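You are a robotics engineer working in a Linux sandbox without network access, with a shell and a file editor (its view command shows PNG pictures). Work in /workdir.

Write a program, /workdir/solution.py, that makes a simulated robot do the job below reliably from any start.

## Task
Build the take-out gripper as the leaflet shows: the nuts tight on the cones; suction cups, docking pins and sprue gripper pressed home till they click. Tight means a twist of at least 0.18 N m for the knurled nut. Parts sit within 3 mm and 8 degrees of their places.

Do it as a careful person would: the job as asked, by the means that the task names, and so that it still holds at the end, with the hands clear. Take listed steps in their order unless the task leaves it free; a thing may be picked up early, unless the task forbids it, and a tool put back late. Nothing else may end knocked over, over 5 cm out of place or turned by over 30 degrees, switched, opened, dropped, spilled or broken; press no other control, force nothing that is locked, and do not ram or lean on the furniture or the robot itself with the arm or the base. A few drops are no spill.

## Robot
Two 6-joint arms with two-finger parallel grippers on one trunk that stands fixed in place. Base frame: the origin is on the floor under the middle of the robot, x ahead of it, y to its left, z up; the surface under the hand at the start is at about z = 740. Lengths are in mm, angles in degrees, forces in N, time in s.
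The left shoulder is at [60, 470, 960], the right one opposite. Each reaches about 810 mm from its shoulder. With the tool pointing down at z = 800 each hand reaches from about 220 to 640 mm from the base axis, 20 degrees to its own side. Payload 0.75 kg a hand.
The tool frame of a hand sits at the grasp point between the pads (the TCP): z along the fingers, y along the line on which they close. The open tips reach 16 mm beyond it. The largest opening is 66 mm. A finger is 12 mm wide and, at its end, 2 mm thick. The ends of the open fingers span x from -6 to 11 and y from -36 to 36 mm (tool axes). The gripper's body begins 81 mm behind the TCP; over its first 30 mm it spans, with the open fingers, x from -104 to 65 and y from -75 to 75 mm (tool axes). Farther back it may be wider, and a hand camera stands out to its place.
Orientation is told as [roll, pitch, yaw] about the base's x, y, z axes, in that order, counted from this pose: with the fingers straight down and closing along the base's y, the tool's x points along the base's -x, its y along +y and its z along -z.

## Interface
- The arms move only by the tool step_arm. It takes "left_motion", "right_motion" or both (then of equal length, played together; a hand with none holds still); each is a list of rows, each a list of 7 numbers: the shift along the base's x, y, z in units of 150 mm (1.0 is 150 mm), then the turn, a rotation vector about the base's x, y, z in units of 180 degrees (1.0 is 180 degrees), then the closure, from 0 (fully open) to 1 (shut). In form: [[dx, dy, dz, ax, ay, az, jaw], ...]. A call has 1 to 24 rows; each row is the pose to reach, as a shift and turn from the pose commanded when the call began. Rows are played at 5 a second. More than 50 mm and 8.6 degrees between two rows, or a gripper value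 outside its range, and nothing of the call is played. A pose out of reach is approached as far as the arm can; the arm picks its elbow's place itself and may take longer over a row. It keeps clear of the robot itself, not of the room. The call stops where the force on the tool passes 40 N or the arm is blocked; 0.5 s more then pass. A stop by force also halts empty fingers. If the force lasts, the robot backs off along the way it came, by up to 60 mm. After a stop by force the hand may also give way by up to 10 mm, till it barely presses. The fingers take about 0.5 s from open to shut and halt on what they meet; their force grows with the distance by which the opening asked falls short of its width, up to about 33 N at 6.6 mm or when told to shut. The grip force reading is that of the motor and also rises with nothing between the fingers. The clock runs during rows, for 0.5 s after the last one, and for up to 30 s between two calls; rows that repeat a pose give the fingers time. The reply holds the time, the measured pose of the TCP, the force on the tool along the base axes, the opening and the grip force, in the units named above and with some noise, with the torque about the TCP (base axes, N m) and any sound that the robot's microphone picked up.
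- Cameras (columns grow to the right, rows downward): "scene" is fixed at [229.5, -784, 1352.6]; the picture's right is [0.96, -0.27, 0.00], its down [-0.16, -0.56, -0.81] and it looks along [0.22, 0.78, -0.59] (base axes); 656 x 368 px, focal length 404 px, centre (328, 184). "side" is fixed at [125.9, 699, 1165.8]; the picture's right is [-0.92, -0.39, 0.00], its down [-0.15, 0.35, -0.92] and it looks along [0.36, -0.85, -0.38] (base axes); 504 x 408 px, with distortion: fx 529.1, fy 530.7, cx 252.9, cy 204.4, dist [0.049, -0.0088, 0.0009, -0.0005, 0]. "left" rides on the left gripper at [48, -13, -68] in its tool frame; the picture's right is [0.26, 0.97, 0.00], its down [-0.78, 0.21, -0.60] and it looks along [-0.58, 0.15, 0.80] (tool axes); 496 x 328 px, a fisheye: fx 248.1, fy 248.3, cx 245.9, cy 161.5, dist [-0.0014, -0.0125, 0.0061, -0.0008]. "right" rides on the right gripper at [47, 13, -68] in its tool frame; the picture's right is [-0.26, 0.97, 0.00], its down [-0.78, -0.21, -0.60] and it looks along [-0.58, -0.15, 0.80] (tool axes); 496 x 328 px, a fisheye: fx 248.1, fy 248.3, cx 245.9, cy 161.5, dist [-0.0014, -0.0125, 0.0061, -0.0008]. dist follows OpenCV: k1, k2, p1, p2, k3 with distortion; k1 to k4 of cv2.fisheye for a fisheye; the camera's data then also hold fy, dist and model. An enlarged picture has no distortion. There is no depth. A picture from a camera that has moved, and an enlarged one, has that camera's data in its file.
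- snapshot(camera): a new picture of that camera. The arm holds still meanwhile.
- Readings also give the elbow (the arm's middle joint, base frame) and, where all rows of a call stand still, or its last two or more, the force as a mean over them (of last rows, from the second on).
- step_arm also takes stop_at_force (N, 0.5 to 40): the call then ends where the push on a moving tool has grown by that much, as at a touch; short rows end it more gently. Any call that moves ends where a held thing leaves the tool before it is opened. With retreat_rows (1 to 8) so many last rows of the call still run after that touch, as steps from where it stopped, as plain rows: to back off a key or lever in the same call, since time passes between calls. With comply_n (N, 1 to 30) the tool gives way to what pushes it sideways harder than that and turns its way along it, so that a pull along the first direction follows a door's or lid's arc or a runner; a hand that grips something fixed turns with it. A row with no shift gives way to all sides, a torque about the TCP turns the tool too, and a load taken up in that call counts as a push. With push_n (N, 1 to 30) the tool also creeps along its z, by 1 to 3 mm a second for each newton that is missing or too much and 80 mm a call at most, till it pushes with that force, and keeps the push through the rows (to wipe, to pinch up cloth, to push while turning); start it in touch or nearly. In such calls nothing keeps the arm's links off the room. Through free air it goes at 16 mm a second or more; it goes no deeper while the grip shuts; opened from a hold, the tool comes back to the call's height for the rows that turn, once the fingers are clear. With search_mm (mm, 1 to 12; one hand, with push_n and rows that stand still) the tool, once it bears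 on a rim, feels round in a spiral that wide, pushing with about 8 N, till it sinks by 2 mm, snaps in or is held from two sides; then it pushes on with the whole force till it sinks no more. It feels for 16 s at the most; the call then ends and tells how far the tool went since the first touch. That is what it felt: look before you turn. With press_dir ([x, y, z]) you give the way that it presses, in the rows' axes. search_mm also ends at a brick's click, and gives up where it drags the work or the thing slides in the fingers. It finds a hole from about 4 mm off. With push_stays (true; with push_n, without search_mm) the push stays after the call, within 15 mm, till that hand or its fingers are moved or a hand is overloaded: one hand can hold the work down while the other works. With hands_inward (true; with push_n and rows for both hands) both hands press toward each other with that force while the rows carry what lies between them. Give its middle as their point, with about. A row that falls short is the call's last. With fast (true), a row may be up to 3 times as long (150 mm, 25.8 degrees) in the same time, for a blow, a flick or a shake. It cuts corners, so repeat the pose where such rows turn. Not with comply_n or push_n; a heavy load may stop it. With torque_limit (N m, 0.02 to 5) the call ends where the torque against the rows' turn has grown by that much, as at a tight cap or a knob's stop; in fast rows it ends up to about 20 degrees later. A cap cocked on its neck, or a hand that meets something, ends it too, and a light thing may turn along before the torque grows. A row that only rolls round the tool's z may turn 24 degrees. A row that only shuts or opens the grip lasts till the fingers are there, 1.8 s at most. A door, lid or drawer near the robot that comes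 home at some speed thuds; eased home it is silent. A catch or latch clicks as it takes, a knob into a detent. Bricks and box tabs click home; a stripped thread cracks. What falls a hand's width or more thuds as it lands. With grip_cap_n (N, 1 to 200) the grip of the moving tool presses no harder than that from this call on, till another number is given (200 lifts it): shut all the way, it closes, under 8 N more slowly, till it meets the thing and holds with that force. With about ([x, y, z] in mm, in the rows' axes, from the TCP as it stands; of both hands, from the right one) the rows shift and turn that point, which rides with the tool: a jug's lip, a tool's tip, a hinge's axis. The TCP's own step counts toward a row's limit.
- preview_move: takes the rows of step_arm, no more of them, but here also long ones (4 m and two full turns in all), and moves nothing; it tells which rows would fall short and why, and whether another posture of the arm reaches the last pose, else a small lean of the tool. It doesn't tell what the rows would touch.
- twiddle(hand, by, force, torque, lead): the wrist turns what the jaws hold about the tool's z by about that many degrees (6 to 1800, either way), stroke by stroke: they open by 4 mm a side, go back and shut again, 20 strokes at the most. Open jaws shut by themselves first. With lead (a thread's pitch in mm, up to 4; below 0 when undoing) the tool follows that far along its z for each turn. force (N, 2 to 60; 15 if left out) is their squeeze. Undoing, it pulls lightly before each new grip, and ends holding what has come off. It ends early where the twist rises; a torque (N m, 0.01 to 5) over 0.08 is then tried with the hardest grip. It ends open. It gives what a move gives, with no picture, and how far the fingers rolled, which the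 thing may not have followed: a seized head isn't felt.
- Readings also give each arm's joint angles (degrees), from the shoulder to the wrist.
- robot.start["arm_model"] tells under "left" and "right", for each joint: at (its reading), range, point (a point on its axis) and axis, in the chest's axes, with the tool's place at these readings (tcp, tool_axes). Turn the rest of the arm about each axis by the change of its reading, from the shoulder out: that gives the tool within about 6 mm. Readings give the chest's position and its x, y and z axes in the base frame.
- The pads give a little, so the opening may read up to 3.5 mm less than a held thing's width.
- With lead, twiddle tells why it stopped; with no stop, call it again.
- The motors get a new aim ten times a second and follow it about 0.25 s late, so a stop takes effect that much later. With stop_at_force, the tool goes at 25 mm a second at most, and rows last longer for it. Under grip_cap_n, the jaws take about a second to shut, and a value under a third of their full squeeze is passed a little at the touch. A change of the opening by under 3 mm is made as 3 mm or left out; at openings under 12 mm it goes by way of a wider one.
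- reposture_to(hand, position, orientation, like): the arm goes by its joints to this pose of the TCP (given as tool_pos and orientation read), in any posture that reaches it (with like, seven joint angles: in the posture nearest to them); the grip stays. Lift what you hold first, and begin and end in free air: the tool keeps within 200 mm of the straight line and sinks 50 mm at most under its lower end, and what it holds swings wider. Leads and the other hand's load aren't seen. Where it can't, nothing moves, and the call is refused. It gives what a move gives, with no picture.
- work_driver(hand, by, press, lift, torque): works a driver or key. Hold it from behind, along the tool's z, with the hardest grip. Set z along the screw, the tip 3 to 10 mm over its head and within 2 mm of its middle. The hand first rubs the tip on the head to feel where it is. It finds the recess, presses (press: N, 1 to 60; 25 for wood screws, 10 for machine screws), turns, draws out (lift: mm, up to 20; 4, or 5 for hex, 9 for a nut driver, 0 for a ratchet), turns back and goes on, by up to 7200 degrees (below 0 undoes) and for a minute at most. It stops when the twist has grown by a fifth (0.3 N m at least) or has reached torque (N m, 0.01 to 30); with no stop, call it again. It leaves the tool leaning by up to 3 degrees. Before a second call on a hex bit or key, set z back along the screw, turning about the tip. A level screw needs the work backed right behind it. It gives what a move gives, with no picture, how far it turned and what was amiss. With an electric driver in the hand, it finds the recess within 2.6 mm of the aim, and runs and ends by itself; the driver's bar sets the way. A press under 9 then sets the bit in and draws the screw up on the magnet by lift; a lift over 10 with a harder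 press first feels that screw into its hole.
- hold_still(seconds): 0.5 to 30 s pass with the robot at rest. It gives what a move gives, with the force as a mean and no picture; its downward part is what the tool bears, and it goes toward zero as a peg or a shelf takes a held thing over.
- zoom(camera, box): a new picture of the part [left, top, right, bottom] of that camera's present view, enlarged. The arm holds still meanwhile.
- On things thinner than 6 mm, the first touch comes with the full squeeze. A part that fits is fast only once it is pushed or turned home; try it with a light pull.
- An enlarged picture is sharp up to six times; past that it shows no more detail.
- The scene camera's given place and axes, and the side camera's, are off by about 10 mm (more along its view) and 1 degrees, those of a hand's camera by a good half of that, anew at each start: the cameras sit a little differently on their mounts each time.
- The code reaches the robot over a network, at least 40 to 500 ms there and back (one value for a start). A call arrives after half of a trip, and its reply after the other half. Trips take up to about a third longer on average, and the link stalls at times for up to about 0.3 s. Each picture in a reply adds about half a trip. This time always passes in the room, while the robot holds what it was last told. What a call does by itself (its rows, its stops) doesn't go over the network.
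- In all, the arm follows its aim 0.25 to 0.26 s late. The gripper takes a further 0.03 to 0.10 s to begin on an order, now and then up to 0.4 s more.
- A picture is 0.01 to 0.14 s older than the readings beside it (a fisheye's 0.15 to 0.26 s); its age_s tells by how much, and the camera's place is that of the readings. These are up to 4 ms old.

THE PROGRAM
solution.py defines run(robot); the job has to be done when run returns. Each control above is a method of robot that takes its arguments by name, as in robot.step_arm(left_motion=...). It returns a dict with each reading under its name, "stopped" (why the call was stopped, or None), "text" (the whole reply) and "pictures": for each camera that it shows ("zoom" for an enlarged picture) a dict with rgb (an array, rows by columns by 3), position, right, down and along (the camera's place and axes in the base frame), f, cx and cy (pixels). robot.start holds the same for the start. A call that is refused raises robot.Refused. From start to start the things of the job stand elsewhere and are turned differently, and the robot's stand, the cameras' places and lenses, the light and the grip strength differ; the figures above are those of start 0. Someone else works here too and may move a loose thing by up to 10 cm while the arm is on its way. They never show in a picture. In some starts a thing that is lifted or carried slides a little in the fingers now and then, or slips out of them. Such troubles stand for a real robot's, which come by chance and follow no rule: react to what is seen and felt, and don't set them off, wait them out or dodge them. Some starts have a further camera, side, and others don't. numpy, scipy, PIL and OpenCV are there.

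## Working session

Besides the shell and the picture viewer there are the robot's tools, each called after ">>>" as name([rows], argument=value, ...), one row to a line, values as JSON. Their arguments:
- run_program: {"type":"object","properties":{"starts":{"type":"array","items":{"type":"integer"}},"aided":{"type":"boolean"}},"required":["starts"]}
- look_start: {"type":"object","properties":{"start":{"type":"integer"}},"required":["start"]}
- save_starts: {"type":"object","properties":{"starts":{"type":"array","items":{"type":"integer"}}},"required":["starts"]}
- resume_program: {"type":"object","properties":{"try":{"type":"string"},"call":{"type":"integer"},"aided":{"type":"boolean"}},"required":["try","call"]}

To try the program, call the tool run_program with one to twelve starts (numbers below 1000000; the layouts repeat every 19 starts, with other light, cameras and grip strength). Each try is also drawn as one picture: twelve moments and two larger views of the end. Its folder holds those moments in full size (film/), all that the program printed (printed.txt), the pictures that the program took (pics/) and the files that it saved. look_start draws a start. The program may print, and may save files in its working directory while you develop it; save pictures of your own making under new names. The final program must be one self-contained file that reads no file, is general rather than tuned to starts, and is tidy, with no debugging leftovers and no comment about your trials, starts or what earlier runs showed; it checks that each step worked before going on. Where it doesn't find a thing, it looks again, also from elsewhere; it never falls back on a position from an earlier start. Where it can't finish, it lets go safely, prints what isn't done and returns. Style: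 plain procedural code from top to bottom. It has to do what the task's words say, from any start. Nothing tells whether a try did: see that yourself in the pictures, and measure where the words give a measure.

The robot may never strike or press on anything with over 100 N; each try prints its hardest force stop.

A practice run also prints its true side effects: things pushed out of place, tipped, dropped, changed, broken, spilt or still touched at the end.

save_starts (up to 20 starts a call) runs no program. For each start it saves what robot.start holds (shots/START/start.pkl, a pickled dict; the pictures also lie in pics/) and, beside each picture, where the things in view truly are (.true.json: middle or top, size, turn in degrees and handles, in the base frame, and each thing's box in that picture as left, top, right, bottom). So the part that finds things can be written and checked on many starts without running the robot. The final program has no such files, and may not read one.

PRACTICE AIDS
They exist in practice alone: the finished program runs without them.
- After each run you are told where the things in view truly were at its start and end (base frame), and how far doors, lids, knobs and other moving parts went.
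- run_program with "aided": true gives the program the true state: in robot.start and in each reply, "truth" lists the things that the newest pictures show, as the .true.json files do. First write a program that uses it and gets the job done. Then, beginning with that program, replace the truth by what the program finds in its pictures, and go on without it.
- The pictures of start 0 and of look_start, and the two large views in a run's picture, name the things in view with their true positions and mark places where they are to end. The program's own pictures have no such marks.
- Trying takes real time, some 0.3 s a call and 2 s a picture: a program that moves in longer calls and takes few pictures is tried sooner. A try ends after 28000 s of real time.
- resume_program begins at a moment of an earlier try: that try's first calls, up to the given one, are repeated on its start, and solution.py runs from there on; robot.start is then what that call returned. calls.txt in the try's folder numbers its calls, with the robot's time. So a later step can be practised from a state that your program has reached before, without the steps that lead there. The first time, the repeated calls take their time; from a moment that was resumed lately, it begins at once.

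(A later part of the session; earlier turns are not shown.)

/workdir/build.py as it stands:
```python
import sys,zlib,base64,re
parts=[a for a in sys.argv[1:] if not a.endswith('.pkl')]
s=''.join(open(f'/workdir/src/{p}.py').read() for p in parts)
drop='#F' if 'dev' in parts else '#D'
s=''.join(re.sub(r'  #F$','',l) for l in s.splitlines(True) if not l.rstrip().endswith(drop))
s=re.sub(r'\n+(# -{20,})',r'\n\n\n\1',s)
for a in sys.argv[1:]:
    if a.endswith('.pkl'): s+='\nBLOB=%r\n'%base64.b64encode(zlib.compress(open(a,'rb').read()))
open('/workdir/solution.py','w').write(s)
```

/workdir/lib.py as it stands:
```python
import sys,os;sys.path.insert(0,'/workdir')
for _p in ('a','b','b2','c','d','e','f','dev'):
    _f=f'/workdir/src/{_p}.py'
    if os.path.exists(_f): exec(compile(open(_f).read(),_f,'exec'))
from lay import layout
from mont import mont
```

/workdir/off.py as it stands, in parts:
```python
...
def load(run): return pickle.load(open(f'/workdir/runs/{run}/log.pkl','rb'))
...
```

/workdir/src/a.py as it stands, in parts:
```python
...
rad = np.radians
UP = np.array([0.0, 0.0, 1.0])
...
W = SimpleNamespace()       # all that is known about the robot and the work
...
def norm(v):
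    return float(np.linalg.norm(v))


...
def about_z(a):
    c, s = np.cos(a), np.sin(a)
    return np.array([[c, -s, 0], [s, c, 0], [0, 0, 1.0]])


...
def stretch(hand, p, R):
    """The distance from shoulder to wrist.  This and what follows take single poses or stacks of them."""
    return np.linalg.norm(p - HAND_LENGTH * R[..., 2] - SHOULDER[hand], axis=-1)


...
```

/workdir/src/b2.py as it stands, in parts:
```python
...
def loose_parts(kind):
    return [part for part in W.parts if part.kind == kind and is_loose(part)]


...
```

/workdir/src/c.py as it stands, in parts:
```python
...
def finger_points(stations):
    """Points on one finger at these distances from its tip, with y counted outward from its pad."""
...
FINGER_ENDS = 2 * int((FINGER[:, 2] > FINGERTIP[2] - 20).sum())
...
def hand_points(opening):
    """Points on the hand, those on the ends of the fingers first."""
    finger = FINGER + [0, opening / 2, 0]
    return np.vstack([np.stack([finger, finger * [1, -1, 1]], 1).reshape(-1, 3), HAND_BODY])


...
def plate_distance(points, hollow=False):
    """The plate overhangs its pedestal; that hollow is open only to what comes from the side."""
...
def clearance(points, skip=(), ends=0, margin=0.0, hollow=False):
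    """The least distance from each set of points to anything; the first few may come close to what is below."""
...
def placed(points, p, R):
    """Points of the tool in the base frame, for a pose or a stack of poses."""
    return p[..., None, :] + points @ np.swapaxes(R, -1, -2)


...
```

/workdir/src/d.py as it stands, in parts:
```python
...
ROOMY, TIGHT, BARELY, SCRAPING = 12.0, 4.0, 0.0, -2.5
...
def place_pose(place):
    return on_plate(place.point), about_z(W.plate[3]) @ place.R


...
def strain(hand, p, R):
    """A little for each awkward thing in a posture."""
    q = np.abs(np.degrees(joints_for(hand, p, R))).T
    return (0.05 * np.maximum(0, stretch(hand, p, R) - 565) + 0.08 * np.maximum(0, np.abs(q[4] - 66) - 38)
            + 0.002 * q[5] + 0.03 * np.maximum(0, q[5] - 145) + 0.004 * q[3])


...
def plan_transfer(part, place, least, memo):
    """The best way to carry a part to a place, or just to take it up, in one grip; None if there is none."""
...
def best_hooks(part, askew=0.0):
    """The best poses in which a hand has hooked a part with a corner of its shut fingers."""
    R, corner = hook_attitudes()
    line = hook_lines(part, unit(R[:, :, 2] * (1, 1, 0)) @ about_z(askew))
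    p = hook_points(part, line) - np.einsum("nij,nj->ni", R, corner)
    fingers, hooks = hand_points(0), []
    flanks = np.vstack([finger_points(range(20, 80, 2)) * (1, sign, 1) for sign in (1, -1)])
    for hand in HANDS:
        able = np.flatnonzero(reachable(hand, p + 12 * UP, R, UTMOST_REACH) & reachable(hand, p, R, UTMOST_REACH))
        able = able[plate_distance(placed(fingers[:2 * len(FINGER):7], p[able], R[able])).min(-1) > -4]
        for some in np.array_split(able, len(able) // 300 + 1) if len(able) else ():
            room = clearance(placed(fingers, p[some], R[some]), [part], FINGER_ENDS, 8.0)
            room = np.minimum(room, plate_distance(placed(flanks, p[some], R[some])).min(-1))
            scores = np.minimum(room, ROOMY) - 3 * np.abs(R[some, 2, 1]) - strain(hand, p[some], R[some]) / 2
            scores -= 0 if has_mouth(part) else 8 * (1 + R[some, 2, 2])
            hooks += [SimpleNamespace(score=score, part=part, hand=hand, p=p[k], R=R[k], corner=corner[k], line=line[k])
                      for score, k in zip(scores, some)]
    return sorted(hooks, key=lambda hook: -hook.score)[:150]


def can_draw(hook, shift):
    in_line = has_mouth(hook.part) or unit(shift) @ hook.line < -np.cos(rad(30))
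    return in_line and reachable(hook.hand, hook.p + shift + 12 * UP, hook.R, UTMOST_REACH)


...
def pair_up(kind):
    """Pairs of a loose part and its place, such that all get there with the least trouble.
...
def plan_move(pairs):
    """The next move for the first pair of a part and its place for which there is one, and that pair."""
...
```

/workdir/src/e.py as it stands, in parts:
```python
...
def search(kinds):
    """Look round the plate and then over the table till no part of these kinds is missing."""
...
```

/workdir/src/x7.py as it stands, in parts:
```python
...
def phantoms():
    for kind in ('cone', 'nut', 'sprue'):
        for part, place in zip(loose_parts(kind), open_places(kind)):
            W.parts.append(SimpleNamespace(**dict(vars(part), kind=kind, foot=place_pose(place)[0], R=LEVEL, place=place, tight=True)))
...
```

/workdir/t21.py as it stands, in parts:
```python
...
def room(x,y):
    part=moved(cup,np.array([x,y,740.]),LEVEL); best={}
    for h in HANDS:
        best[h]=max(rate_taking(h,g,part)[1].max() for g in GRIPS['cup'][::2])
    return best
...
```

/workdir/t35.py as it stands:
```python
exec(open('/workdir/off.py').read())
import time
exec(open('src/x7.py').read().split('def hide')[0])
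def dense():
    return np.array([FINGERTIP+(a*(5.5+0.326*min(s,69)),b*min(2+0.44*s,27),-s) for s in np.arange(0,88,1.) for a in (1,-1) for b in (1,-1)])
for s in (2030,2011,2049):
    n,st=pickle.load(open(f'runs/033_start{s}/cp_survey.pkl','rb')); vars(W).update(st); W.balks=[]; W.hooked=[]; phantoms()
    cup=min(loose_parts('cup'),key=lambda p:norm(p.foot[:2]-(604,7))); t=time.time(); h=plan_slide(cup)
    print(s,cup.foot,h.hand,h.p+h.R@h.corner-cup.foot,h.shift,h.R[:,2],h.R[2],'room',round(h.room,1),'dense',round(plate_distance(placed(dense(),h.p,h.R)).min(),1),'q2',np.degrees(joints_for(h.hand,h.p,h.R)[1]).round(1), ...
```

```bash
cd /workdir && python3 - <<'E'
s=open('src/d.py').read()
a="""            scores = np.minimum(room, ROOMY) - 3 * np.abs(R[some, 2, 1]) - strain(hand, p[some], R[some]) / 2
"""
b="""            scores = np.minimum(room, ROOMY) + 2 * np.minimum(room - TIGHT, 0)
            scores -= 3 * np.abs(R[some, 2, 1]) + strain(hand, p[some], R[some]) / 2
"""
assert a in s
open('src/d.py','w').write(s.replace(a,b))
E
python3 build.py a b b2 c d e dev f x7; time python3 t35.py; cat t33.py; cat src/x7.py; cat off.py
```

```text
2030 [604.6   5.4 740. ] right [  0.9 -10.   24.5] [ -0. -55.   0.] [ 0.3  0.6 -0.7] [-0.6  0.3 -0.7] room 1.4 dense 0.7 q2 67.7 585.0 11.1s
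2011 [603.9   5.3 740. ] right [  0.9 -10.   24.5] [ -0. -55.   0.] [ 0.3  0.6 -0.7] [-0.6  0.3 -0.7] room 1.0 dense 0.4 q2 67.7 585.0 10.4s
2049 [605.1   6.6 740. ] right [  0.9 -10.   24.5] [ -0. -55.   0.] [ 0.3  0.6 -0.7] [-0.6  0.3 -0.7] room 1.3 dense 0.7 q2 68.3 586.0 9.5s
exec(open('/workdir/off.py').read())
import time
n,st=pickle.load(open('runs/026_start149/cp_sprue.pkl','rb')); vars(W).update(st); W.balks=[]; W.hooked=[]
print(W.plate, W.leaflet, [(p.kind,p.foot.round()) for p in W.parts if is_loose(p)])
base=[p for p in W.parts if not (p.kind=='cup' and p.foot[0]>590)]
def part_at(kind,x,y,R=LEVEL):
    m=R@middle_of(kind)
    return SimpleNamespace(kind=kind,foot=np.array([x-m[0],y-m[1],TABLE_Z+foot_over_floor(kind,R)]),R=R,place=None,setbacks=0,quality=1,tight=False,turn_known=False)
def show(tag,part):
    W.parts=base+[part]; t=time.time(); f=plan_fetch(part); t1=time.time()-t
    try: m=plan_move([(part,open_places('cup')[0])])[0] if part.kind=='cup' else None
    except Trouble: m=None
    print(tag,is_covered(part),f and (f.hand,round(f.room,1),f.opening,f.shift.round(),f.R[:,2].round(2),round(f.R[2,0],2)),'%.1fs'%t1, '|', m and (m.manner,m.hand,getattr(m,'shift',None),getattr(m,'room',None)),'%.1fs'%(time.time()-t))
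P=W.plate
show('1023',part_at('cup',P[0]+71,P[1]-121,about_y(np.pi)))
for h in (-60,-90,-120): show('1004 %d'%h,part_at('cup',P[0]+68,P[1]-51,about_z(rad(h))@about_y(rad(84))))
for h in (-70,-90,-110,-130): show('toppled %d'%h,part_at('cup',P[0]+97,P[1]-51,about_z(rad(h))@about_y(rad(84))))
for y in (-60,-80,-100): show('face %d'%y,part_at('cup',P[0]+90,P[1]+y,about_y(np.pi)))
show('orig',part_at('cup',P[0]+99,P[1]-33))

SHOTS = False
def phantoms():
    for kind in ('cone', 'nut', 'sprue'):
        for part, place in zip(loose_parts(kind), open_places(kind)):
            W.parts.append(SimpleNamespace(**dict(vars(part), kind=kind, foot=place_pose(place)[0], R=LEVEL, place=place, tight=True)))
def hide(part, spot):
    there = moved(part, np.r_[on_plate(np.r_[spot, 0])[:2], TABLE_Z], LEVEL)
    others = W.parts; W.parts = [p for p in others if p is not part] + [there]
    f = plan_fetch(there); W.parts = others
    if not f or f.room < 1: return False
    R = SPINS @ f.R; p = part.foot + 10 * UP - R @ PADS
    room = np.where(reachable(f.hand, p, R) & reachable(f.hand, p + 50 * UP, R), np.minimum(clearance(placed(hand_points(f.opening), p, R), [part], FINGER_ENDS), 12) - strain(f.hand, p, R), -99)
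    if room.max() < 4: return False
    hand, k = f.hand, room.argmax(); plan = SimpleNamespace(hand=hand, part=part, p=p[k], R=R[k], place=make_place(part.kind, 0 * UP))
    use(hand); change_opening(hand, OPENING[part.kind]); inspect(hand, part, hover_pose(plan)); plan.p = part.foot + 10 * UP - plan.R @ PADS
    take(plan); travel(hand, *hover_pose(f)); glide(hand, f.p + 4 * UP, f.R, step=10); glide(hand, f.p - f.shift + 2 * UP, f.R, step=5, free=False)
    creep(hand, FINGERTIP, f.p - f.shift + f.R @ FINGERTIP, force=2.5); relax(hand); W.arm[hand].held = None
    set_opening(hand, f.opening); glide(hand, f.p + 2 * UP, f.R, step=5); glide(hand, *hover_pose(f), step=10); park(hand)
    log('HIDDEN', part.kind, there.foot); return True
def run(robot):
    robot = Spy(robot); begin(robot); keep_cams(robot)
    rng = np.random.default_rng(int(abs(robot.start['pictures']['scene']['position'][0]) * 10))
    try:
        persist(survey, lambda: W.parts, 2); checkpoint('survey'); t0 = W.reply['time_s']
        late = lambda: W.reply['time_s'] > t0 + 600
        if norm(W.plate[:2] - (505, 40)) < 15 and any(norm(p.foot[:2] - (604, 7)) < 12 for p in loose_parts('cup')):
            phantoms(); persist(lambda: work_on('cup'), lambda: len(open_places('cup')) < 4 or late(), 12)
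        elif norm(W.plate[:2] - (555, -10)) < 15:
            persist(lambda: work_on('cone'), lambda: not undone('cone') or late(), 12)
        else:
            for kind in rng.permutation(['cone', 'nut', 'cup']):
                homes, done = {id(p): p.foot.copy() for p in W.parts}, False
                for _ in range(12):
                    part = loose_parts(kind)[rng.integers(4)]; d = rng.uniform(-12, 6)
                    spot = [(rng.uniform(-55, 55), 120 + d), (rng.uniform(-55, 55), -120 - d), (-67.5 - max(d, 0), rng.uniform(60, 110))][rng.integers(3)]
                    home = part.foot.copy()
                    if hide(part, np.array(spot)): part.foot, part.R, done = home, LEVEL, True; break
                if not done: continue
                keep = [p for p in loose_parts(kind) if p is not part]
                global pair_up
                plain = pair_up
                pair_up = lambda kind: [(p, open_places(kind)[0]) for p in loose_parts(kind) if not any(p is o for o in keep)] or (search([kind]) or [(p, open_places(kind)[0]) for p in loose_parts(kind) if not any(p is o for o in keep)] or (_ for _ in ()).throw(Trouble('lost')))
                count = []
                global fetch
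                real = fetch
                def fetch(plan): real(plan); count.append(1)
                persist(lambda: work_on(kind), lambda: count or not is_loose(part) or late(), 6); search([kind]); pair_up, fetch = plain, real
                log('AFTER', kind, [(p.foot, truth(p)) for p in loose_parts(kind) if not any(p is o for o in keep)])
                if W.reply['time_s'] > t0 + 350: break
    except Trouble as t: print('Stopped', t)
    except Exception: log(format_exc()); print('CRASH', format_exc()[-400:])
    dump()
exec(open('/workdir/lib.py').read())
import glob,json
def load(run): return pickle.load(open(f'/workdir/runs/{run}/log.pkl','rb'))
def view_of(L,n):
    e=next(e for e in L if e['n']>=n); vars(W).update(pickle.loads(e['state'])); W.sightings=[]; W.truth=e["truth"]; W.robot=SimpleNamespace(truth=e["truth"],n=e["n"])
    v=make_view(e['hand'],dict(e['picture'],rgb=cv2.imdecode(e['picture']['rgb'],1))); v.n=e['n']; return v
def bgr(v,g=1.): return (255*(v.rgb[...,::-1]/255.)**g).astype(np.uint8).copy()
real	0m32.529s
user	0m35.383s
sys	0m1.252s
```

```bash
cd /workdir && cat t34.py; cat > t36.py <<'E'
exec(open('/workdir/off.py').read())
import time
exec(open('src/x7.py').read().split('def hide')[0])
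n,st=pickle.load(open(f'runs/033_start2030/cp_survey.pkl','rb')); vars(W).update(st); W.balks=[]; W.hooked=[]; phantoms()
cup=min(loose_parts('cup'),key=lambda p:norm(p.foot[:2]-(604,7)))
print(W.plate, cup.foot)
fingers=hand_points(0)
flanks = np.vstack([finger_points(range(20, 80, 2)) * (1, sign, 1) for sign in (1, -1)])
for a in (0,35,-35):
    hs=best_hooks(cup,rad(a))
    for h in hs[:6]:
        r1=clearance(placed(fingers,h.p,h.R),[cup],FINGER_ENDS,8.0); r2=plate_distance(placed(flanks,h.p,h.R)).min()
        print(a,h.hand,round(h.score,1),(h.p+h.R@h.corner-cup.foot).round(1),h.R[:,2].round(2),h.R[2].round(2),'room',round(float(r1),1),round(r2,1),'strain',round(float(strain(h.hand,h.p,h.R)),1),'line',h.line.round(2))
E
python3 t36.py; python3 t34.py | head -40
```

```text
exec(open('/workdir/off.py').read())
n,st=pickle.load(open('runs/033_start2030/cp_survey.pkl','rb')); vars(W).update(st); W.balks=[]; W.hooked=[]
exec(open('src/x7.py').read().split('def hide')[0]); phantoms()
cup=min(loose_parts('cup'),key=lambda p:norm(p.foot[:2]-(604,7))); print(cup.foot,W.plate)
def dense():
    P=[]
    for s in np.arange(0,88,1.5):
        half=5.5+0.326*min(s,69); y=min(2+0.44*s,27)
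        P+=[FINGERTIP+(a*half,b*y,-s) for a in (1,-1) for b in (1,-1)]
    return np.array(P)
D=dense(); R,corner=hook_attitudes(); F=hand_points(0)
h=best_hooks(cup)[0]; print('chosen',h.R[:,2],h.R[2],'coarse',clearance(placed(F,h.p,h.R),[cup],FINGER_ENDS,8.),'dense',plate_distance(placed(D,h.p,h.R)).min(), 'q2',np.degrees(joints_for(h.hand,h.p,h.R)[1]))
for dy in (6,0,-6,-10):
    row=[]
    for dx in (-6,-3,0,4,8,11):
        p=cup.foot+(dx,dy,24.5)-np.einsum('nij,nj->ni',R,corner); best=(-99,)
        for hand in HANDS:
            a=np.flatnonzero(reachable(hand,p+12*UP,R,UTMOST_REACH)&reachable(hand,p,R,UTMOST_REACH))
            if not len(a): continue
            d=plate_distance(placed(D,p[a],R[a])).min(-1); a2=a[np.argsort(-d)[:150]]; d=np.sort(d)[::-1][:150]
            r=np.minimum(d,clearance(placed(F,p[a2],R[a2]),[cup],FINGER_ENDS,8.)); k=r.argmax()
            best=max(best,(round(r[k],1),hand[0],round(np.degrees(np.arctan2(R[a2[k],1,2],R[a2[k],0,2]))),round(np.degrees(np.arccos(-R[a2[k],2,2]))),round(R[a2[k],2,1],2)))
        row.append(' '.join(str(x) for x in best))
    print(dy,' | '.join(row))
L=load('033_start2002')
for k in (48,77,80,83,85):
    e=next(e for e in L if e['n']>=k); print(e['n'],[p.foot[:2].round() for p in pickle.loads(e['state'])['parts'] if p.kind=='cone'])
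[505.4  38.5 789.5   0. ] [604.6   5.4 740. ]
0 right -11.1 [-3.4 -9.4 24.5] [ 0.2  0.7 -0.7] [-0.6  0.5 -0.7] room 2.0 0.5 strain 1.4 line [0.3 0.9 0. ]
0 right -11.3 [-3.4 -9.4 24.5] [ 0.2  0.7 -0.7] [ 0.6 -0.5 -0.7] room 2.0 0.5 strain 1.7 line [0.3 0.9 0. ]
0 right -11.9 [-3.4 -9.4 24.5] [ 0.2  0.7 -0.7] [-0.5  0.6 -0.7] room 1.1 0.4 strain 1.4 line [0.3 0.9 0. ]
0 right -12.3 [-3.4 -9.4 24.5] [ 0.2  0.7 -0.7] [ 0.5 -0.6 -0.7] room 1.1 0.4 strain 2.1 line [0.3 0.9 0. ]
0 left -15.2 [-5.   8.7 24.5] [ 0.3 -0.5 -0.8] [ 0.6  0.2 -0.8] room 0.2 -1.3 strain 2.4 line [ 0.5 -0.9  0. ]
0 right -15.7 [-3.4 -9.4 24.5] [ 0.2  0.7 -0.7] [-0.6  0.4 -0.7] room -0.5 -1.1 strain 1.3 line [0.3 0.9 0. ]
35 right -15.4 [-8.2 -5.7 24.5] [ 0.2  0.7 -0.7] [ 0.5 -0.5 -0.7] room -0.9 -0.9 strain 2.3 line [0.8 0.6 0. ]
35 left -17.7 [-0.9 10.  24.5] [ 0.4 -0.5 -0.8] [-0.3  0.5 -0.8] room -2.0 -0.1 strain 1.3 line [ 0.1 -1.   0. ]
35 right -17.8 [-8.2 -5.7 24.5] [ 0.2  0.7 -0.7] [-0.6  0.5 -0.7] room -1.7 -1.7 strain 1.3 line [0.8 0.6 0. ]
35 right -18.0 [-8.2 -5.7 24.5] [ 0.2  0.7 -0.7] [ 0.6 -0.5 -0.7] room -1.7 -1.7 strain 1.6 line [0.8 0.6 0. ]
35 right -18.6 [-8.2 -5.7 24.5] [ 0.2  0.7 -0.7] [ 0.6 -0.3 -0.7] room -2.1 -2.1 strain 1.9 line [0.8 0.6 0. ]
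35 left -19.8 [-0.9 10.  24.5] [ 0.4 -0.5 -0.8] [ 0.3  0.5 -0.8] room -2.7 -1.7 strain 1.4 line [ 0.1 -1.   0. ]
-35 right -7.5 [ 2.6 -9.7 24.5] [ 0.3  0.7 -0.6] [ 0.6 -0.5 -0.6] room 2.2 1.9 strain 1.4 line [-0.3  1.   0. ]
-35 right -7.9 [  0.9 -10.   24.5] [ 0.3  0.6 -0.8] [ 0.4 -0.5 -0.8] room 1.6 1.9 strain 2.4 line [-0.1  1.   0. ]
-35 right -8.3 [ 2.6 -9.7 24.5] [ 0.3  0.7 -0.6] [ 0.5 -0.6 -0.6] room 2.0 1.8 strain 1.7 line [-0.3  1.   0. ]
-35 right -9.8 [  0.9 -10.   24.5] [ 0.3  0.6 -0.7] [-0.6  0.3 -0.7] room 1.4 0.7 strain 1.2 line [-0.1  1.   0. ]
-35 right -10.2 [  0.9 -10.   24.5] [ 0.3  0.6 -0.7] [ 0.6 -0.3 -0.7] room 1.4 0.7 strain 1.9 line [-0.1  1.   0. ]
-35 right -10.5 [  0.9 -10.   24.5] [ 0.3  0.6 -0.7] [-0.5  0.5 -0.7] room 0.6 1.4 strain 1.1 line [-0.1  1.   0. ]
[604.6   5.4 740. ] [505.4  38.5 789.5   0. ]
chosen [ 0.3  0.7 -0.7] [-0.6  0.5 -0.7] coarse 2.006796570107383 dense 0.7634069867504394 q2 69.62955289919753
6 -1.7 l -60 36 0.2 | -2.2 l -50 36 -0.51 | -3.2 l -50 36 0.45 | -2.7 l -60 40 0.49 | -1.9 r 60 52 -0.27 | -1.1 r 60 52 -0.27
0 -1.7 r 70 52 -0.51 | -0.9 r 70 52 -0.51 | -1.3 r 70 52 -0.39 | -0.7 r 60 44 -0.24 | -0.1 r 60 48 -0.25 | 1.1 r 60 48 -0.25
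-6 -0.7 r 70 48 0.48 | 0.9 r 70 48 -0.48 | 0.8 r 70 52 -0.6 | 1.1 r 60 44 0.35 | 2.0 r 60 44 -0.24 | 1.1 r 60 48 -0.25
-10 0.2 r 70 44 -0.45 | 0.9 r 70 48 0.48 | 3.4 r 70 48 -0.57 | 3.4 r 70 52 -0.6 | 3.1 r 70 56 -0.53 | 3.7 r 60 44 -0.24
48 []
77 [array([710., 380.]), array([497., 270.]), array([580., 239.]), array([ 629., -134.])]
83 [array([497., 270.]), array([580., 239.]), array([ 629., -134.])]
83 [array([497., 270.]), array([580., 239.]), array([ 629., -134.])]
85 [array([497., 270.]), array([581., 241.]), array([ 629., -134.])]
```

```bash
cd /workdir && cat >> t36.py <<'E'
print()
hs=best_hooks(cup,rad(-35))[:8]
parts=W.parts; W.parts=[p for p in parts if p is not cup]
for h in hs:
  for ang in (-90,-75):
    shift=55*about_z(rad(ang))[:,0]
    way=np.linspace(h.p,h.p+shift,6); room=clearance(placed(fingers,way,h.R),(),FINGER_ENDS,8.0)
    print(ang,round(h.score,1),can_draw(h,shift),room.round(1),stretch(h.hand,h.p,h.R).round())
E
python3 t36.py | tail -17
```

```text
-90 -7.5 True [  2.2   2.2   2.9  -3.   -5.6 -11.7] 582.0
-75 -7.5 True [  2.2   3.8   0.7  -3.   -3.3 -10.1] 582.0
-90 -7.9 False [1.6 1.7 1.9 5.6 5.5 6.9] 592.0
-75 -7.9 False [ 1.6  4.2  6.9 11.4 13.6 10.5] 592.0
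-90 -8.3 True [ 2.   2.   2.   3.4  5.3 -3.2] 582.0
-75 -8.3 True [ 2.   4.   5.2  9.   5.6 -4. ] 582.0
-90 -9.8 True [1.4 1.4 1.4 1.4 1.4 1.4] 585.0
-75 -9.8 True [1.4 2.4 5.  6.8 7.7 9.4] 585.0
-90 -10.2 True [1.4 1.4 1.4 1.4 1.4 1.4] 581.0
-75 -10.2 True [1.4 2.4 5.  6.8 3.3 3. ] 581.0
-90 -10.5 True [0.6 1.6 3.  2.9 2.9 4.3] 585.0
-75 -10.5 True [ 0.6  3.6  6.8  8.3 10.6  6.5] 585.0
-90 -11.0 True [0.4 0.4 0.4 0.4 0.4 0.4] 591.0
-75 -11.0 True [0.4 2.2 5.  5.8 6.9 8.8] 591.0
-90 -13.5 True [-0.1 -0.1 -0.1 -6.4 -5.7  1.6] 588.0
-75 -13.5 True [-0.1  2.1  3.5  2.   4.6  9. ] 588.0
```

```bash
cd /workdir && nproc && ls runs/*/cp_survey.pkl | awk -F/ '{print $2}' | tr '\n' ' '; cat > t37.py <<'E'
import sys,glob,re,time
exec(open('/workdir/off.py').read())
exec(open('src/x7.py').read().split('def hide')[0])
from multiprocessing import Pool
runs={}
for f in sorted(glob.glob('runs/*/cp_survey.pkl')):
    s=int(re.search(r'start(\d+)',f).group(1)); runs[s%19]=f
def job(l):
    n,st=pickle.load(open(runs[l],'rb')); vars(W).update(st); W.balks=[]; W.hooked=[]; out=[]
    for p in W.parts:
        for k,v in (('setbacks',0),('tight',False)):
            if not hasattr(p,k): setattr(p,k,v)
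    for kind in ('cone','nut','cup'):
        for part,place in pair_up(kind):
            if not plan_transfer(part,None,TIGHT,{}):
                t=time.time()
                try: m=plan_move([(part,place)])[0]; out.append((kind,part.foot[:2].round(),m.manner,m.hand,getattr(m,'shift',0*UP).round(),round(float(getattr(m,'room',m.score)),1),'%.0fs'%(time.time()-t)))
                except Trouble: out.append((kind,part.foot[:2].round(),'NONE'))
            part.foot,part.R=place_pose(place); part.place=place
    return l,runs[l],out
with Pool(4) as P:
    for r in P.imap(job,sorted(runs)): print(*r,flush=True)
E
OMP_NUM_THREADS=1 timeout 500 python3 t37.py
```

```text
2
011_start0 011_start1 011_start13 011_start6 012_start0 012_start1 012_start10 012_start11 012_start13 012_start16 012_start17 012_start2 012_start5 012_start6 012_start7 012_start9 013_start0 013_start12 013_start14 013_start15 013_start16 013_start18 013_start2 013_start3 013_start4 013_start5 013_start7 013_start8 014_start39 014_start41 014_start42 014_start44 014_start46 014_start47 015_start39 015_start41 015_start42 015_start44 015_start46 015_start47 017_start58 017_start59 017_start60 017_start62 017_start63 017_start64 017_start69 017_start72 018_start35 018_start77 019_start78 019_start80 019_start82 020_start100 020_start102 020_start104 020_start105 020_start106 020_start107 020_start108 020_start109 020_start110 020_start112 020_start95 020_start97 022_start100 022_start102 022_start105 022_start106 022_start107 022_start108 022_start109 022_start110 022_start111 022_start112 022_start95 022_start97 023_start114 023_start115 023_start117 023_start118 023_start119 023_start120 023_start122 023_start123 023_start126 023_start130 023_start131 023_start132 025_start132 026_start133 026_start136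 026_start140 026_start141 026_start142 026_start143 026_start144 026_start145 026_start148 026_start149 026_start150 026_start168 033_start1022 033_start2001 033_start2002 033_start2004 033_start2005 033_start2006 033_start2011 033_start2030 033_start2049 033_start2068 033_start2087 033_start2106 0 runs/026_start133/cp_survey.pkl [('cone', array([542., -19.]), 'hook', 'right', array([ 40., -69.,   0.]), 4.0, '38s')]
1 runs/023_start115/cp_survey.pkl []
2 runs/022_start97/cp_survey.pkl []
3 runs/026_start136/cp_survey.pkl [('cone', array([618.,  59.]), 'hook', 'left', array([-8., 29.,  0.]), 13.3, '11s')]
4 runs/023_start118/cp_survey.pkl [('nut', array([573.,  -1.]), 'hook', 'left', array([15., 26.,  0.]), 12.8, '33s')]
5 runs/023_start119/cp_survey.pkl []
6 runs/033_start2001/cp_survey.pkl []
7 runs/033_start2002/cp_survey.pkl []
8 runs/026_start141/cp_survey.pkl [('cone', array([548., -37.]), 'hook', 'right', array([ 30., -52.,   0.]), 7.7, '29s')]
9 runs/033_start2004/cp_survey.pkl [('nut', array([ 598., -101.]), 'hook', 'right', array([ 40., -69.,   0.]), 2.3, '21s')]
10 runs/033_start2005/cp_survey.pkl [('nut', array([209., -41.]), 'hook', 'left', array([43., 12.,  0.]), 2.6, '56s')]
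11 runs/033_start2006/cp_survey.pkl [('nut', array([602.,  38.]), 'hook', 'left', array([21., 77.,  0.]), 2.4, '14s')]
12 runs/026_start145/cp_survey.pkl [('nut', array([ 234., -206.]), 'hook', 'right', array([  -0., -125.,    0.]), 7.3, '40s')]
13 runs/022_start108/cp_survey.pkl []
14 runs/022_start109/cp_survey.pkl [('cone', array([583., -16.]), 'hook', 'right', array([ 15., -26.,   0.]), 16.6, '29s')]
15 runs/033_start1022/cp_survey.pkl [('cup', array([ 625., -145.]), 'hook', 'right', array([ 14., -53.,   0.]), 7.9, '18s')]
16 runs/033_start2106/cp_survey.pkl [('cup', array([606.,   7.]), 'hook', 'right', array([ -0., -55.,   0.]), 1.1, '19s')]
17 runs/026_start150/cp_survey.pkl [('nut', array([506., -13.]), 'hook', 'left', array([32., 32.,  0.]), 11.4, '25s')]multiprocessing.pool.RemoteTraceback: 
"""
Traceback (most recent call last):
  File "/workdir/t37.py", line 14, in job
    for part,place in pair_up(kind):
                      ~~~~~~~^^^^^^
  File "/workdir/src/d.py", line 401, in pair_up
    pairs = sorted(zip(*linear_sum_assignment(scores, maximize=True)), key=lambda pair: delays[pair[0]] - scores[pair])
                        ~~~~~~~~~~~~~~~~~~~~~^^^^^^^^^^^^^^^^^^^^^^^
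ValueError: expected a matrix (2-D array), got a 1 array
"""

The above exception was the direct cause of the following exception:

Traceback (most recent call last):
  File "/workdir/t37.py", line 22, in <module>
    for r in P.imap(job,sorted(runs)): print(*r,flush=True)
             ~~~~~~^^^^^^^^^^^^^^^^^^
ValueError: expected a matrix (2-D array), got a 1 array
```

>>> run_program(starts=[2011,2030,2125,2144,2163,2182], aided=true)

```text
start 2011: the program ran to its end; ended at 514 s after 195 calls; force stops 0; side effects: none; picture: runs/034_start2011/film.png
truly, at the start (base frame, mm): stand-off cone middle [344.0, 298.0, 751.0], turned -79.0 degrees; stand-off cone middle [590.0, 367.0, 751.0], turned -29.0 degrees; stand-off cone middle [543.0, 216.0, 751.0], turned -45.0 degrees; stand-off cone middle [610.0, 157.0, 751.0], turned -164.0 degrees; knurled nut middle [596.0, 288.0, 747.0], turned 70.0 degrees; suction cup middle [604.0, 7.0, 753.0], turned 49.0 degrees; knurled nut middle [384.0, 120.0, 747.0], turned 76.0 degrees; suction cup middle [518.0, -178.0, 753.0], turned 1.0 degrees; knurled nut middle [521.0, 427.0, 747.0], turned -142.0 degrees; suction cup middle [397.0, -261.0, 753.0], turned 11.0 degrees; knurled nut middle [405.0, 244.0, 747.0], turned 36.0 degrees; suction cup middle [325.0, -222.0, 753.0], turned -168.0 degrees; docking pin middle [370.0, -40.0, 786.0], turned -90.0 degrees; docking pin middle [370.0, -100.0, 786.0], turned -90.0 degrees; sprue gripper middle [595.0, -219.0, 780.0], turned 139.0 degrees
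truly, at the end (base frame, mm): stand-off cone middle [344.0, 298.0, 751.0], turned -79.0 degrees; stand-off cone middle [590.0, 367.0, 751.0], turned -29.0 degrees; stand-off cone middle [543.0, 216.0, 751.0], turned -45.0 degrees; stand-off cone middle [610.0, 157.0, 751.0], turned -164.0 degrees; knurled nut middle [596.0, 288.0, 747.0], turned 70.0 degrees; suction cup middle [600.0, -120.0, 753.0], turned -74.0 degrees; knurled nut middle [384.0, 120.0, 747.0], turned 76.0 degrees; suction cup middle [463.0, -3.0, 849.0], turned 23.0 degrees; knurled nut middle [521.0, 427.0, 747.0], turned -142.0 degrees; suction cup middle [397.0, -261.0, 753.0], turned 11.0 degrees; knurled nut middle [405.0, 244.0, 747.0], turned 36.0 degrees; suction cup middle [325.0, -222.0, 753.0], turned -168.0 degrees; docking pin middle [370.0, -40.0, 786.0], turned -90.0 degrees; docking pin middle [370.0, -100.0, 786.0], turned -90.0 degrees; sprue gripper middle [595.0, -219.0, 780.0], turned 139.0 degrees; leaflet middle [760.0, -67.0, 873.0], turned -86.0 degrees

start 2030: the program ran to its end; ended at 454 s after 195 calls; force stops 0; side effects: none; picture: runs/034_start2030/film.png
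truly, at the start (base frame, mm): stand-off cone middle [344.0, 298.0, 751.0], turned -79.0 degrees; stand-off cone middle [590.0, 367.0, 751.0], turned -29.0 degrees; stand-off cone middle [543.0, 216.0, 751.0], turned -45.0 degrees; stand-off cone middle [610.0, 157.0, 751.0], turned -164.0 degrees; knurled nut middle [596.0, 288.0, 747.0], turned 70.0 degrees; suction cup middle [604.0, 7.0, 753.0], turned 49.0 degrees; knurled nut middle [384.0, 120.0, 747.0], turned 76.0 degrees; suction cup middle [518.0, -178.0, 753.0], turned 1.0 degrees; knurled nut middle [521.0, 427.0, 747.0], turned -142.0 degrees; suction cup middle [397.0, -261.0, 753.0], turned 11.0 degrees; knurled nut middle [405.0, 244.0, 747.0], turned 36.0 degrees; suction cup middle [325.0, -222.0, 753.0], turned -168.0 degrees; docking pin middle [370.0, -40.0, 786.0], turned -90.0 degrees; docking pin middle [370.0, -100.0, 786.0], turned -90.0 degrees; sprue gripper middle [595.0, -219.0, 780.0], turned 139.0 degrees; leaflet middle [760.0, -67.0, 873.0], turned -86.0 degrees
truly, at the end (base frame, mm): stand-off cone middle [344.0, 298.0, 751.0], turned -79.0 degrees; stand-off cone middle [590.0, 367.0, 751.0], turned -29.0 degrees; stand-off cone middle [543.0, 216.0, 751.0], turned -45.0 degrees; stand-off cone middle [610.0, 157.0, 751.0], turned -164.0 degrees; knurled nut middle [596.0, 288.0, 747.0], turned 70.0 degrees; suction cup middle [353.0, 168.0, 752.0], turned -163.0 degrees; knurled nut middle [384.0, 120.0, 747.0], turned 76.0 degrees; suction cup middle [463.0, -3.0, 849.0], turned 21.0 degrees; knurled nut middle [521.0, 427.0, 747.0], turned -142.0 degrees; suction cup middle [397.0, -261.0, 753.0], turned 11.0 degrees; knurled nut middle [405.0, 244.0, 747.0], turned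 36.0 degrees; suction cup middle [325.0, -222.0, 753.0], turned -168.0 degrees; docking pin middle [370.0, -40.0, 786.0], turned -90.0 degrees; docking pin middle [370.0, -100.0, 786.0], turned -90.0 degrees; sprue gripper middle [595.0, -219.0, 780.0], turned 139.0 degrees; leaflet middle [760.0, -67.0, 873.0], turned -86.0 degrees

start 2125: the program ran to its end; ended at 496 s after 181 calls; force stops 0; side effects: none; picture: runs/034_start2125/film.png
truly, at the start (base frame, mm): stand-off cone middle [344.0, 298.0, 751.0], turned -79.0 degrees; stand-off cone middle [590.0, 367.0, 751.0], turned -29.0 degrees; stand-off cone middle [543.0, 216.0, 751.0], turned -45.0 degrees; stand-off cone middle [610.0, 157.0, 751.0], turned -164.0 degrees; knurled nut middle [596.0, 288.0, 747.0], turned 70.0 degrees; suction cup middle [604.0, 7.0, 753.0], turned 49.0 degrees; knurled nut middle [384.0, 120.0, 747.0], turned 76.0 degrees; suction cup middle [518.0, -178.0, 753.0], turned 1.0 degrees; knurled nut middle [521.0, 427.0, 747.0], turned -142.0 degrees; suction cup middle [397.0, -261.0, 753.0], turned 11.0 degrees; knurled nut middle [405.0, 244.0, 747.0], turned 36.0 degrees; suction cup middle [325.0, -222.0, 753.0], turned -168.0 degrees; docking pin middle [370.0, -40.0, 786.0], turned -90.0 degrees; docking pin middle [370.0, -100.0, 786.0], turned -90.0 degrees; sprue gripper middle [595.0, -219.0, 780.0], turned 139.0 degrees
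truly, at the end (base frame, mm): stand-off cone middle [344.0, 298.0, 751.0], turned -79.0 degrees; stand-off cone middle [590.0, 367.0, 751.0], turned -29.0 degrees; stand-off cone middle [543.0, 216.0, 751.0], turned -45.0 degrees; stand-off cone middle [610.0, 157.0, 751.0], turned -164.0 degrees; knurled nut middle [596.0, 288.0, 747.0], turned 70.0 degrees; suction cup middle [562.0, -144.0, 753.0], turned -49.0 degrees; knurled nut middle [384.0, 120.0, 747.0], turned 76.0 degrees; suction cup middle [463.0, -3.0, 850.0], turned 24.0 degrees; knurled nut middle [521.0, 427.0, 747.0], turned -142.0 degrees; suction cup middle [397.0, -261.0, 753.0], turned 11.0 degrees; knurled nut middle [405.0, 244.0, 747.0], turned 36.0 degrees; suction cup middle [325.0, -222.0, 753.0], turned -168.0 degrees; docking pin middle [370.0, -40.0, 786.0], turned -90.0 degrees; docking pin middle [370.0, -100.0, 786.0], turned -90.0 degrees; sprue gripper middle [595.0, -219.0, 780.0], turned 139.0 degrees; leaflet middle [760.0, -67.0, 873.0], turned -86.0 degrees

start 2144: the program ran to its end; ended at 635 s after 229 calls; force stops 0; side effects: none; picture: runs/034_start2144/film.png
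truly, at the start (base frame, mm): stand-off cone middle [344.0, 298.0, 751.0], turned -79.0 degrees; stand-off cone middle [590.0, 367.0, 751.0], turned -29.0 degrees; stand-off cone middle [543.0, 216.0, 751.0], turned -45.0 degrees; stand-off cone middle [610.0, 157.0, 751.0], turned -164.0 degrees; knurled nut middle [596.0, 288.0, 747.0], turned 70.0 degrees; suction cup middle [604.0, 7.0, 753.0], turned 49.0 degrees; knurled nut middle [384.0, 120.0, 747.0], turned 76.0 degrees; suction cup middle [518.0, -178.0, 753.0], turned 1.0 degrees; knurled nut middle [521.0, 427.0, 747.0], turned -142.0 degrees; suction cup middle [397.0, -261.0, 753.0], turned 11.0 degrees; knurled nut middle [405.0, 244.0, 747.0], turned 36.0 degrees; suction cup middle [325.0, -222.0, 753.0], turned -168.0 degrees; docking pin middle [370.0, -40.0, 786.0], turned -90.0 degrees; docking pin middle [370.0, -100.0, 786.0], turned -90.0 degrees; sprue gripper middle [595.0, -219.0, 780.0], turned 139.0 degrees; leaflet middle [760.0, -67.0, 873.0], turned -86.0 degrees
truly, at the end (base frame, mm): stand-off cone middle [344.0, 298.0, 751.0], turned -79.0 degrees; stand-off cone middle [590.0, 367.0, 751.0], turned -29.0 degrees; stand-off cone middle [543.0, 216.0, 751.0], turned -45.0 degrees; stand-off cone middle [610.0, 157.0, 751.0], turned -164.0 degrees; knurled nut middle [596.0, 288.0, 747.0], turned 70.0 degrees; suction cup middle [567.0, -126.0, 753.0], turned -15.0 degrees; knurled nut middle [384.0, 120.0, 747.0], turned 76.0 degrees; suction cup middle [463.0, -4.0, 849.0], turned 30.0 degrees; knurled nut middle [521.0, 427.0, 747.0], turned -142.0 degrees; suction cup middle [397.0, -261.0, 753.0], turned 11.0 degrees; knurled nut middle [405.0, 244.0, 747.0], turned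 36.0 degrees; suction cup middle [325.0, -222.0, 753.0], turned -168.0 degrees; docking pin middle [370.0, -40.0, 786.0], turned -90.0 degrees; docking pin middle [370.0, -100.0, 786.0], turned -90.0 degrees; sprue gripper middle [595.0, -219.0, 780.0], turned 139.0 degrees; leaflet middle [760.0, -67.0, 873.0], turned -86.0 degrees

start 2163: the program ran to its end; ended at 388 s after 162 calls; force stops 0; side effects: none; picture: runs/034_start2163/film.png
truly, at the start (base frame, mm): stand-off cone middle [344.0, 298.0, 751.0], turned -79.0 degrees; stand-off cone middle [590.0, 367.0, 751.0], turned -29.0 degrees; stand-off cone middle [543.0, 216.0, 751.0], turned -45.0 degrees; stand-off cone middle [610.0, 157.0, 751.0], turned -164.0 degrees; knurled nut middle [596.0, 288.0, 747.0], turned 70.0 degrees; suction cup middle [604.0, 7.0, 753.0], turned 49.0 degrees; knurled nut middle [384.0, 120.0, 747.0], turned 76.0 degrees; suction cup middle [518.0, -178.0, 753.0], turned 1.0 degrees; knurled nut middle [521.0, 427.0, 747.0], turned -142.0 degrees; suction cup middle [397.0, -261.0, 753.0], turned 11.0 degrees; knurled nut middle [405.0, 244.0, 747.0], turned 36.0 degrees; suction cup middle [325.0, -222.0, 753.0], turned -168.0 degrees; docking pin middle [370.0, -40.0, 786.0], turned -90.0 degrees; docking pin middle [370.0, -100.0, 786.0], turned -90.0 degrees; sprue gripper middle [595.0, -219.0, 780.0], turned 139.0 degrees
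truly, at the end (base frame, mm): stand-off cone middle [344.0, 298.0, 751.0], turned -79.0 degrees; stand-off cone middle [590.0, 367.0, 751.0], turned -29.0 degrees; stand-off cone middle [543.0, 216.0, 751.0], turned -45.0 degrees; stand-off cone middle [610.0, 157.0, 751.0], turned -164.0 degrees; knurled nut middle [596.0, 288.0, 747.0], turned 70.0 degrees; suction cup middle [585.0, -135.0, 752.0], turned 126.0 degrees; knurled nut middle [384.0, 120.0, 747.0], turned 76.0 degrees; suction cup middle [463.0, -3.0, 849.0], turned 33.0 degrees; knurled nut middle [521.0, 427.0, 747.0], turned -142.0 degrees; suction cup middle [397.0, -261.0, 753.0], turned 11.0 degrees; knurled nut middle [405.0, 244.0, 747.0], turned 36.0 degrees; suction cup middle [325.0, -222.0, 753.0], turned -168.0 degrees; docking pin middle [370.0, -40.0, 786.0], turned -90.0 degrees; docking pin middle [370.0, -100.0, 786.0], turned -90.0 degrees; sprue gripper middle [595.0, -219.0, 780.0], turned 139.0 degrees; leaflet middle [760.0, -67.0, 873.0], turned -86.0 degrees

start 2182: the program ran to its end; ended at 373 s after 159 calls; force stops 0; side effects: none; picture: runs/034_start2182/film.png
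truly, at the start (base frame, mm): stand-off cone middle [344.0, 298.0, 751.0], turned -79.0 degrees; stand-off cone middle [590.0, 367.0, 751.0], turned -29.0 degrees; stand-off cone middle [543.0, 216.0, 751.0], turned -45.0 degrees; stand-off cone middle [610.0, 157.0, 751.0], turned -164.0 degrees; knurled nut middle [596.0, 288.0, 747.0], turned 70.0 degrees; suction cup middle [604.0, 7.0, 753.0], turned 49.0 degrees; knurled nut middle [384.0, 120.0, 747.0], turned 76.0 degrees; suction cup middle [518.0, -178.0, 753.0], turned 1.0 degrees; knurled nut middle [521.0, 427.0, 747.0], turned -142.0 degrees; suction cup middle [397.0, -261.0, 753.0], turned 11.0 degrees; knurled nut middle [405.0, 244.0, 747.0], turned 36.0 degrees; suction cup middle [325.0, -222.0, 753.0], turned -168.0 degrees; docking pin middle [370.0, -40.0, 786.0], turned -90.0 degrees; docking pin middle [370.0, -100.0, 786.0], turned -90.0 degrees; sprue gripper middle [595.0, -219.0, 780.0], turned 139.0 degrees
truly, at the end (base frame, mm): stand-off cone middle [344.0, 298.0, 751.0], turned -79.0 degrees; stand-off cone middle [590.0, 367.0, 751.0], turned -29.0 degrees; stand-off cone middle [543.0, 216.0, 751.0], turned -45.0 degrees; stand-off cone middle [610.0, 157.0, 751.0], turned -164.0 degrees; knurled nut middle [596.0, 288.0, 747.0], turned 70.0 degrees; suction cup middle [586.0, -135.0, 752.0], turned 125.0 degrees; knurled nut middle [384.0, 120.0, 747.0], turned 76.0 degrees; suction cup middle [463.0, -4.0, 849.0], turned 30.0 degrees; knurled nut middle [521.0, 427.0, 747.0], turned -142.0 degrees; suction cup middle [397.0, -261.0, 753.0], turned 11.0 degrees; knurled nut middle [405.0, 244.0, 747.0], turned 36.0 degrees; suction cup middle [325.0, -222.0, 753.0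], turned -168.0 degrees; docking pin middle [370.0, -40.0, 786.0], turned -90.0 degrees; docking pin middle [370.0, -100.0, 786.0], turned -90.0 degrees; sprue gripper middle [595.0, -219.0, 780.0], turned 139.0 degrees; leaflet middle [760.0, -67.0, 873.0], turned -86.0 degrees
```

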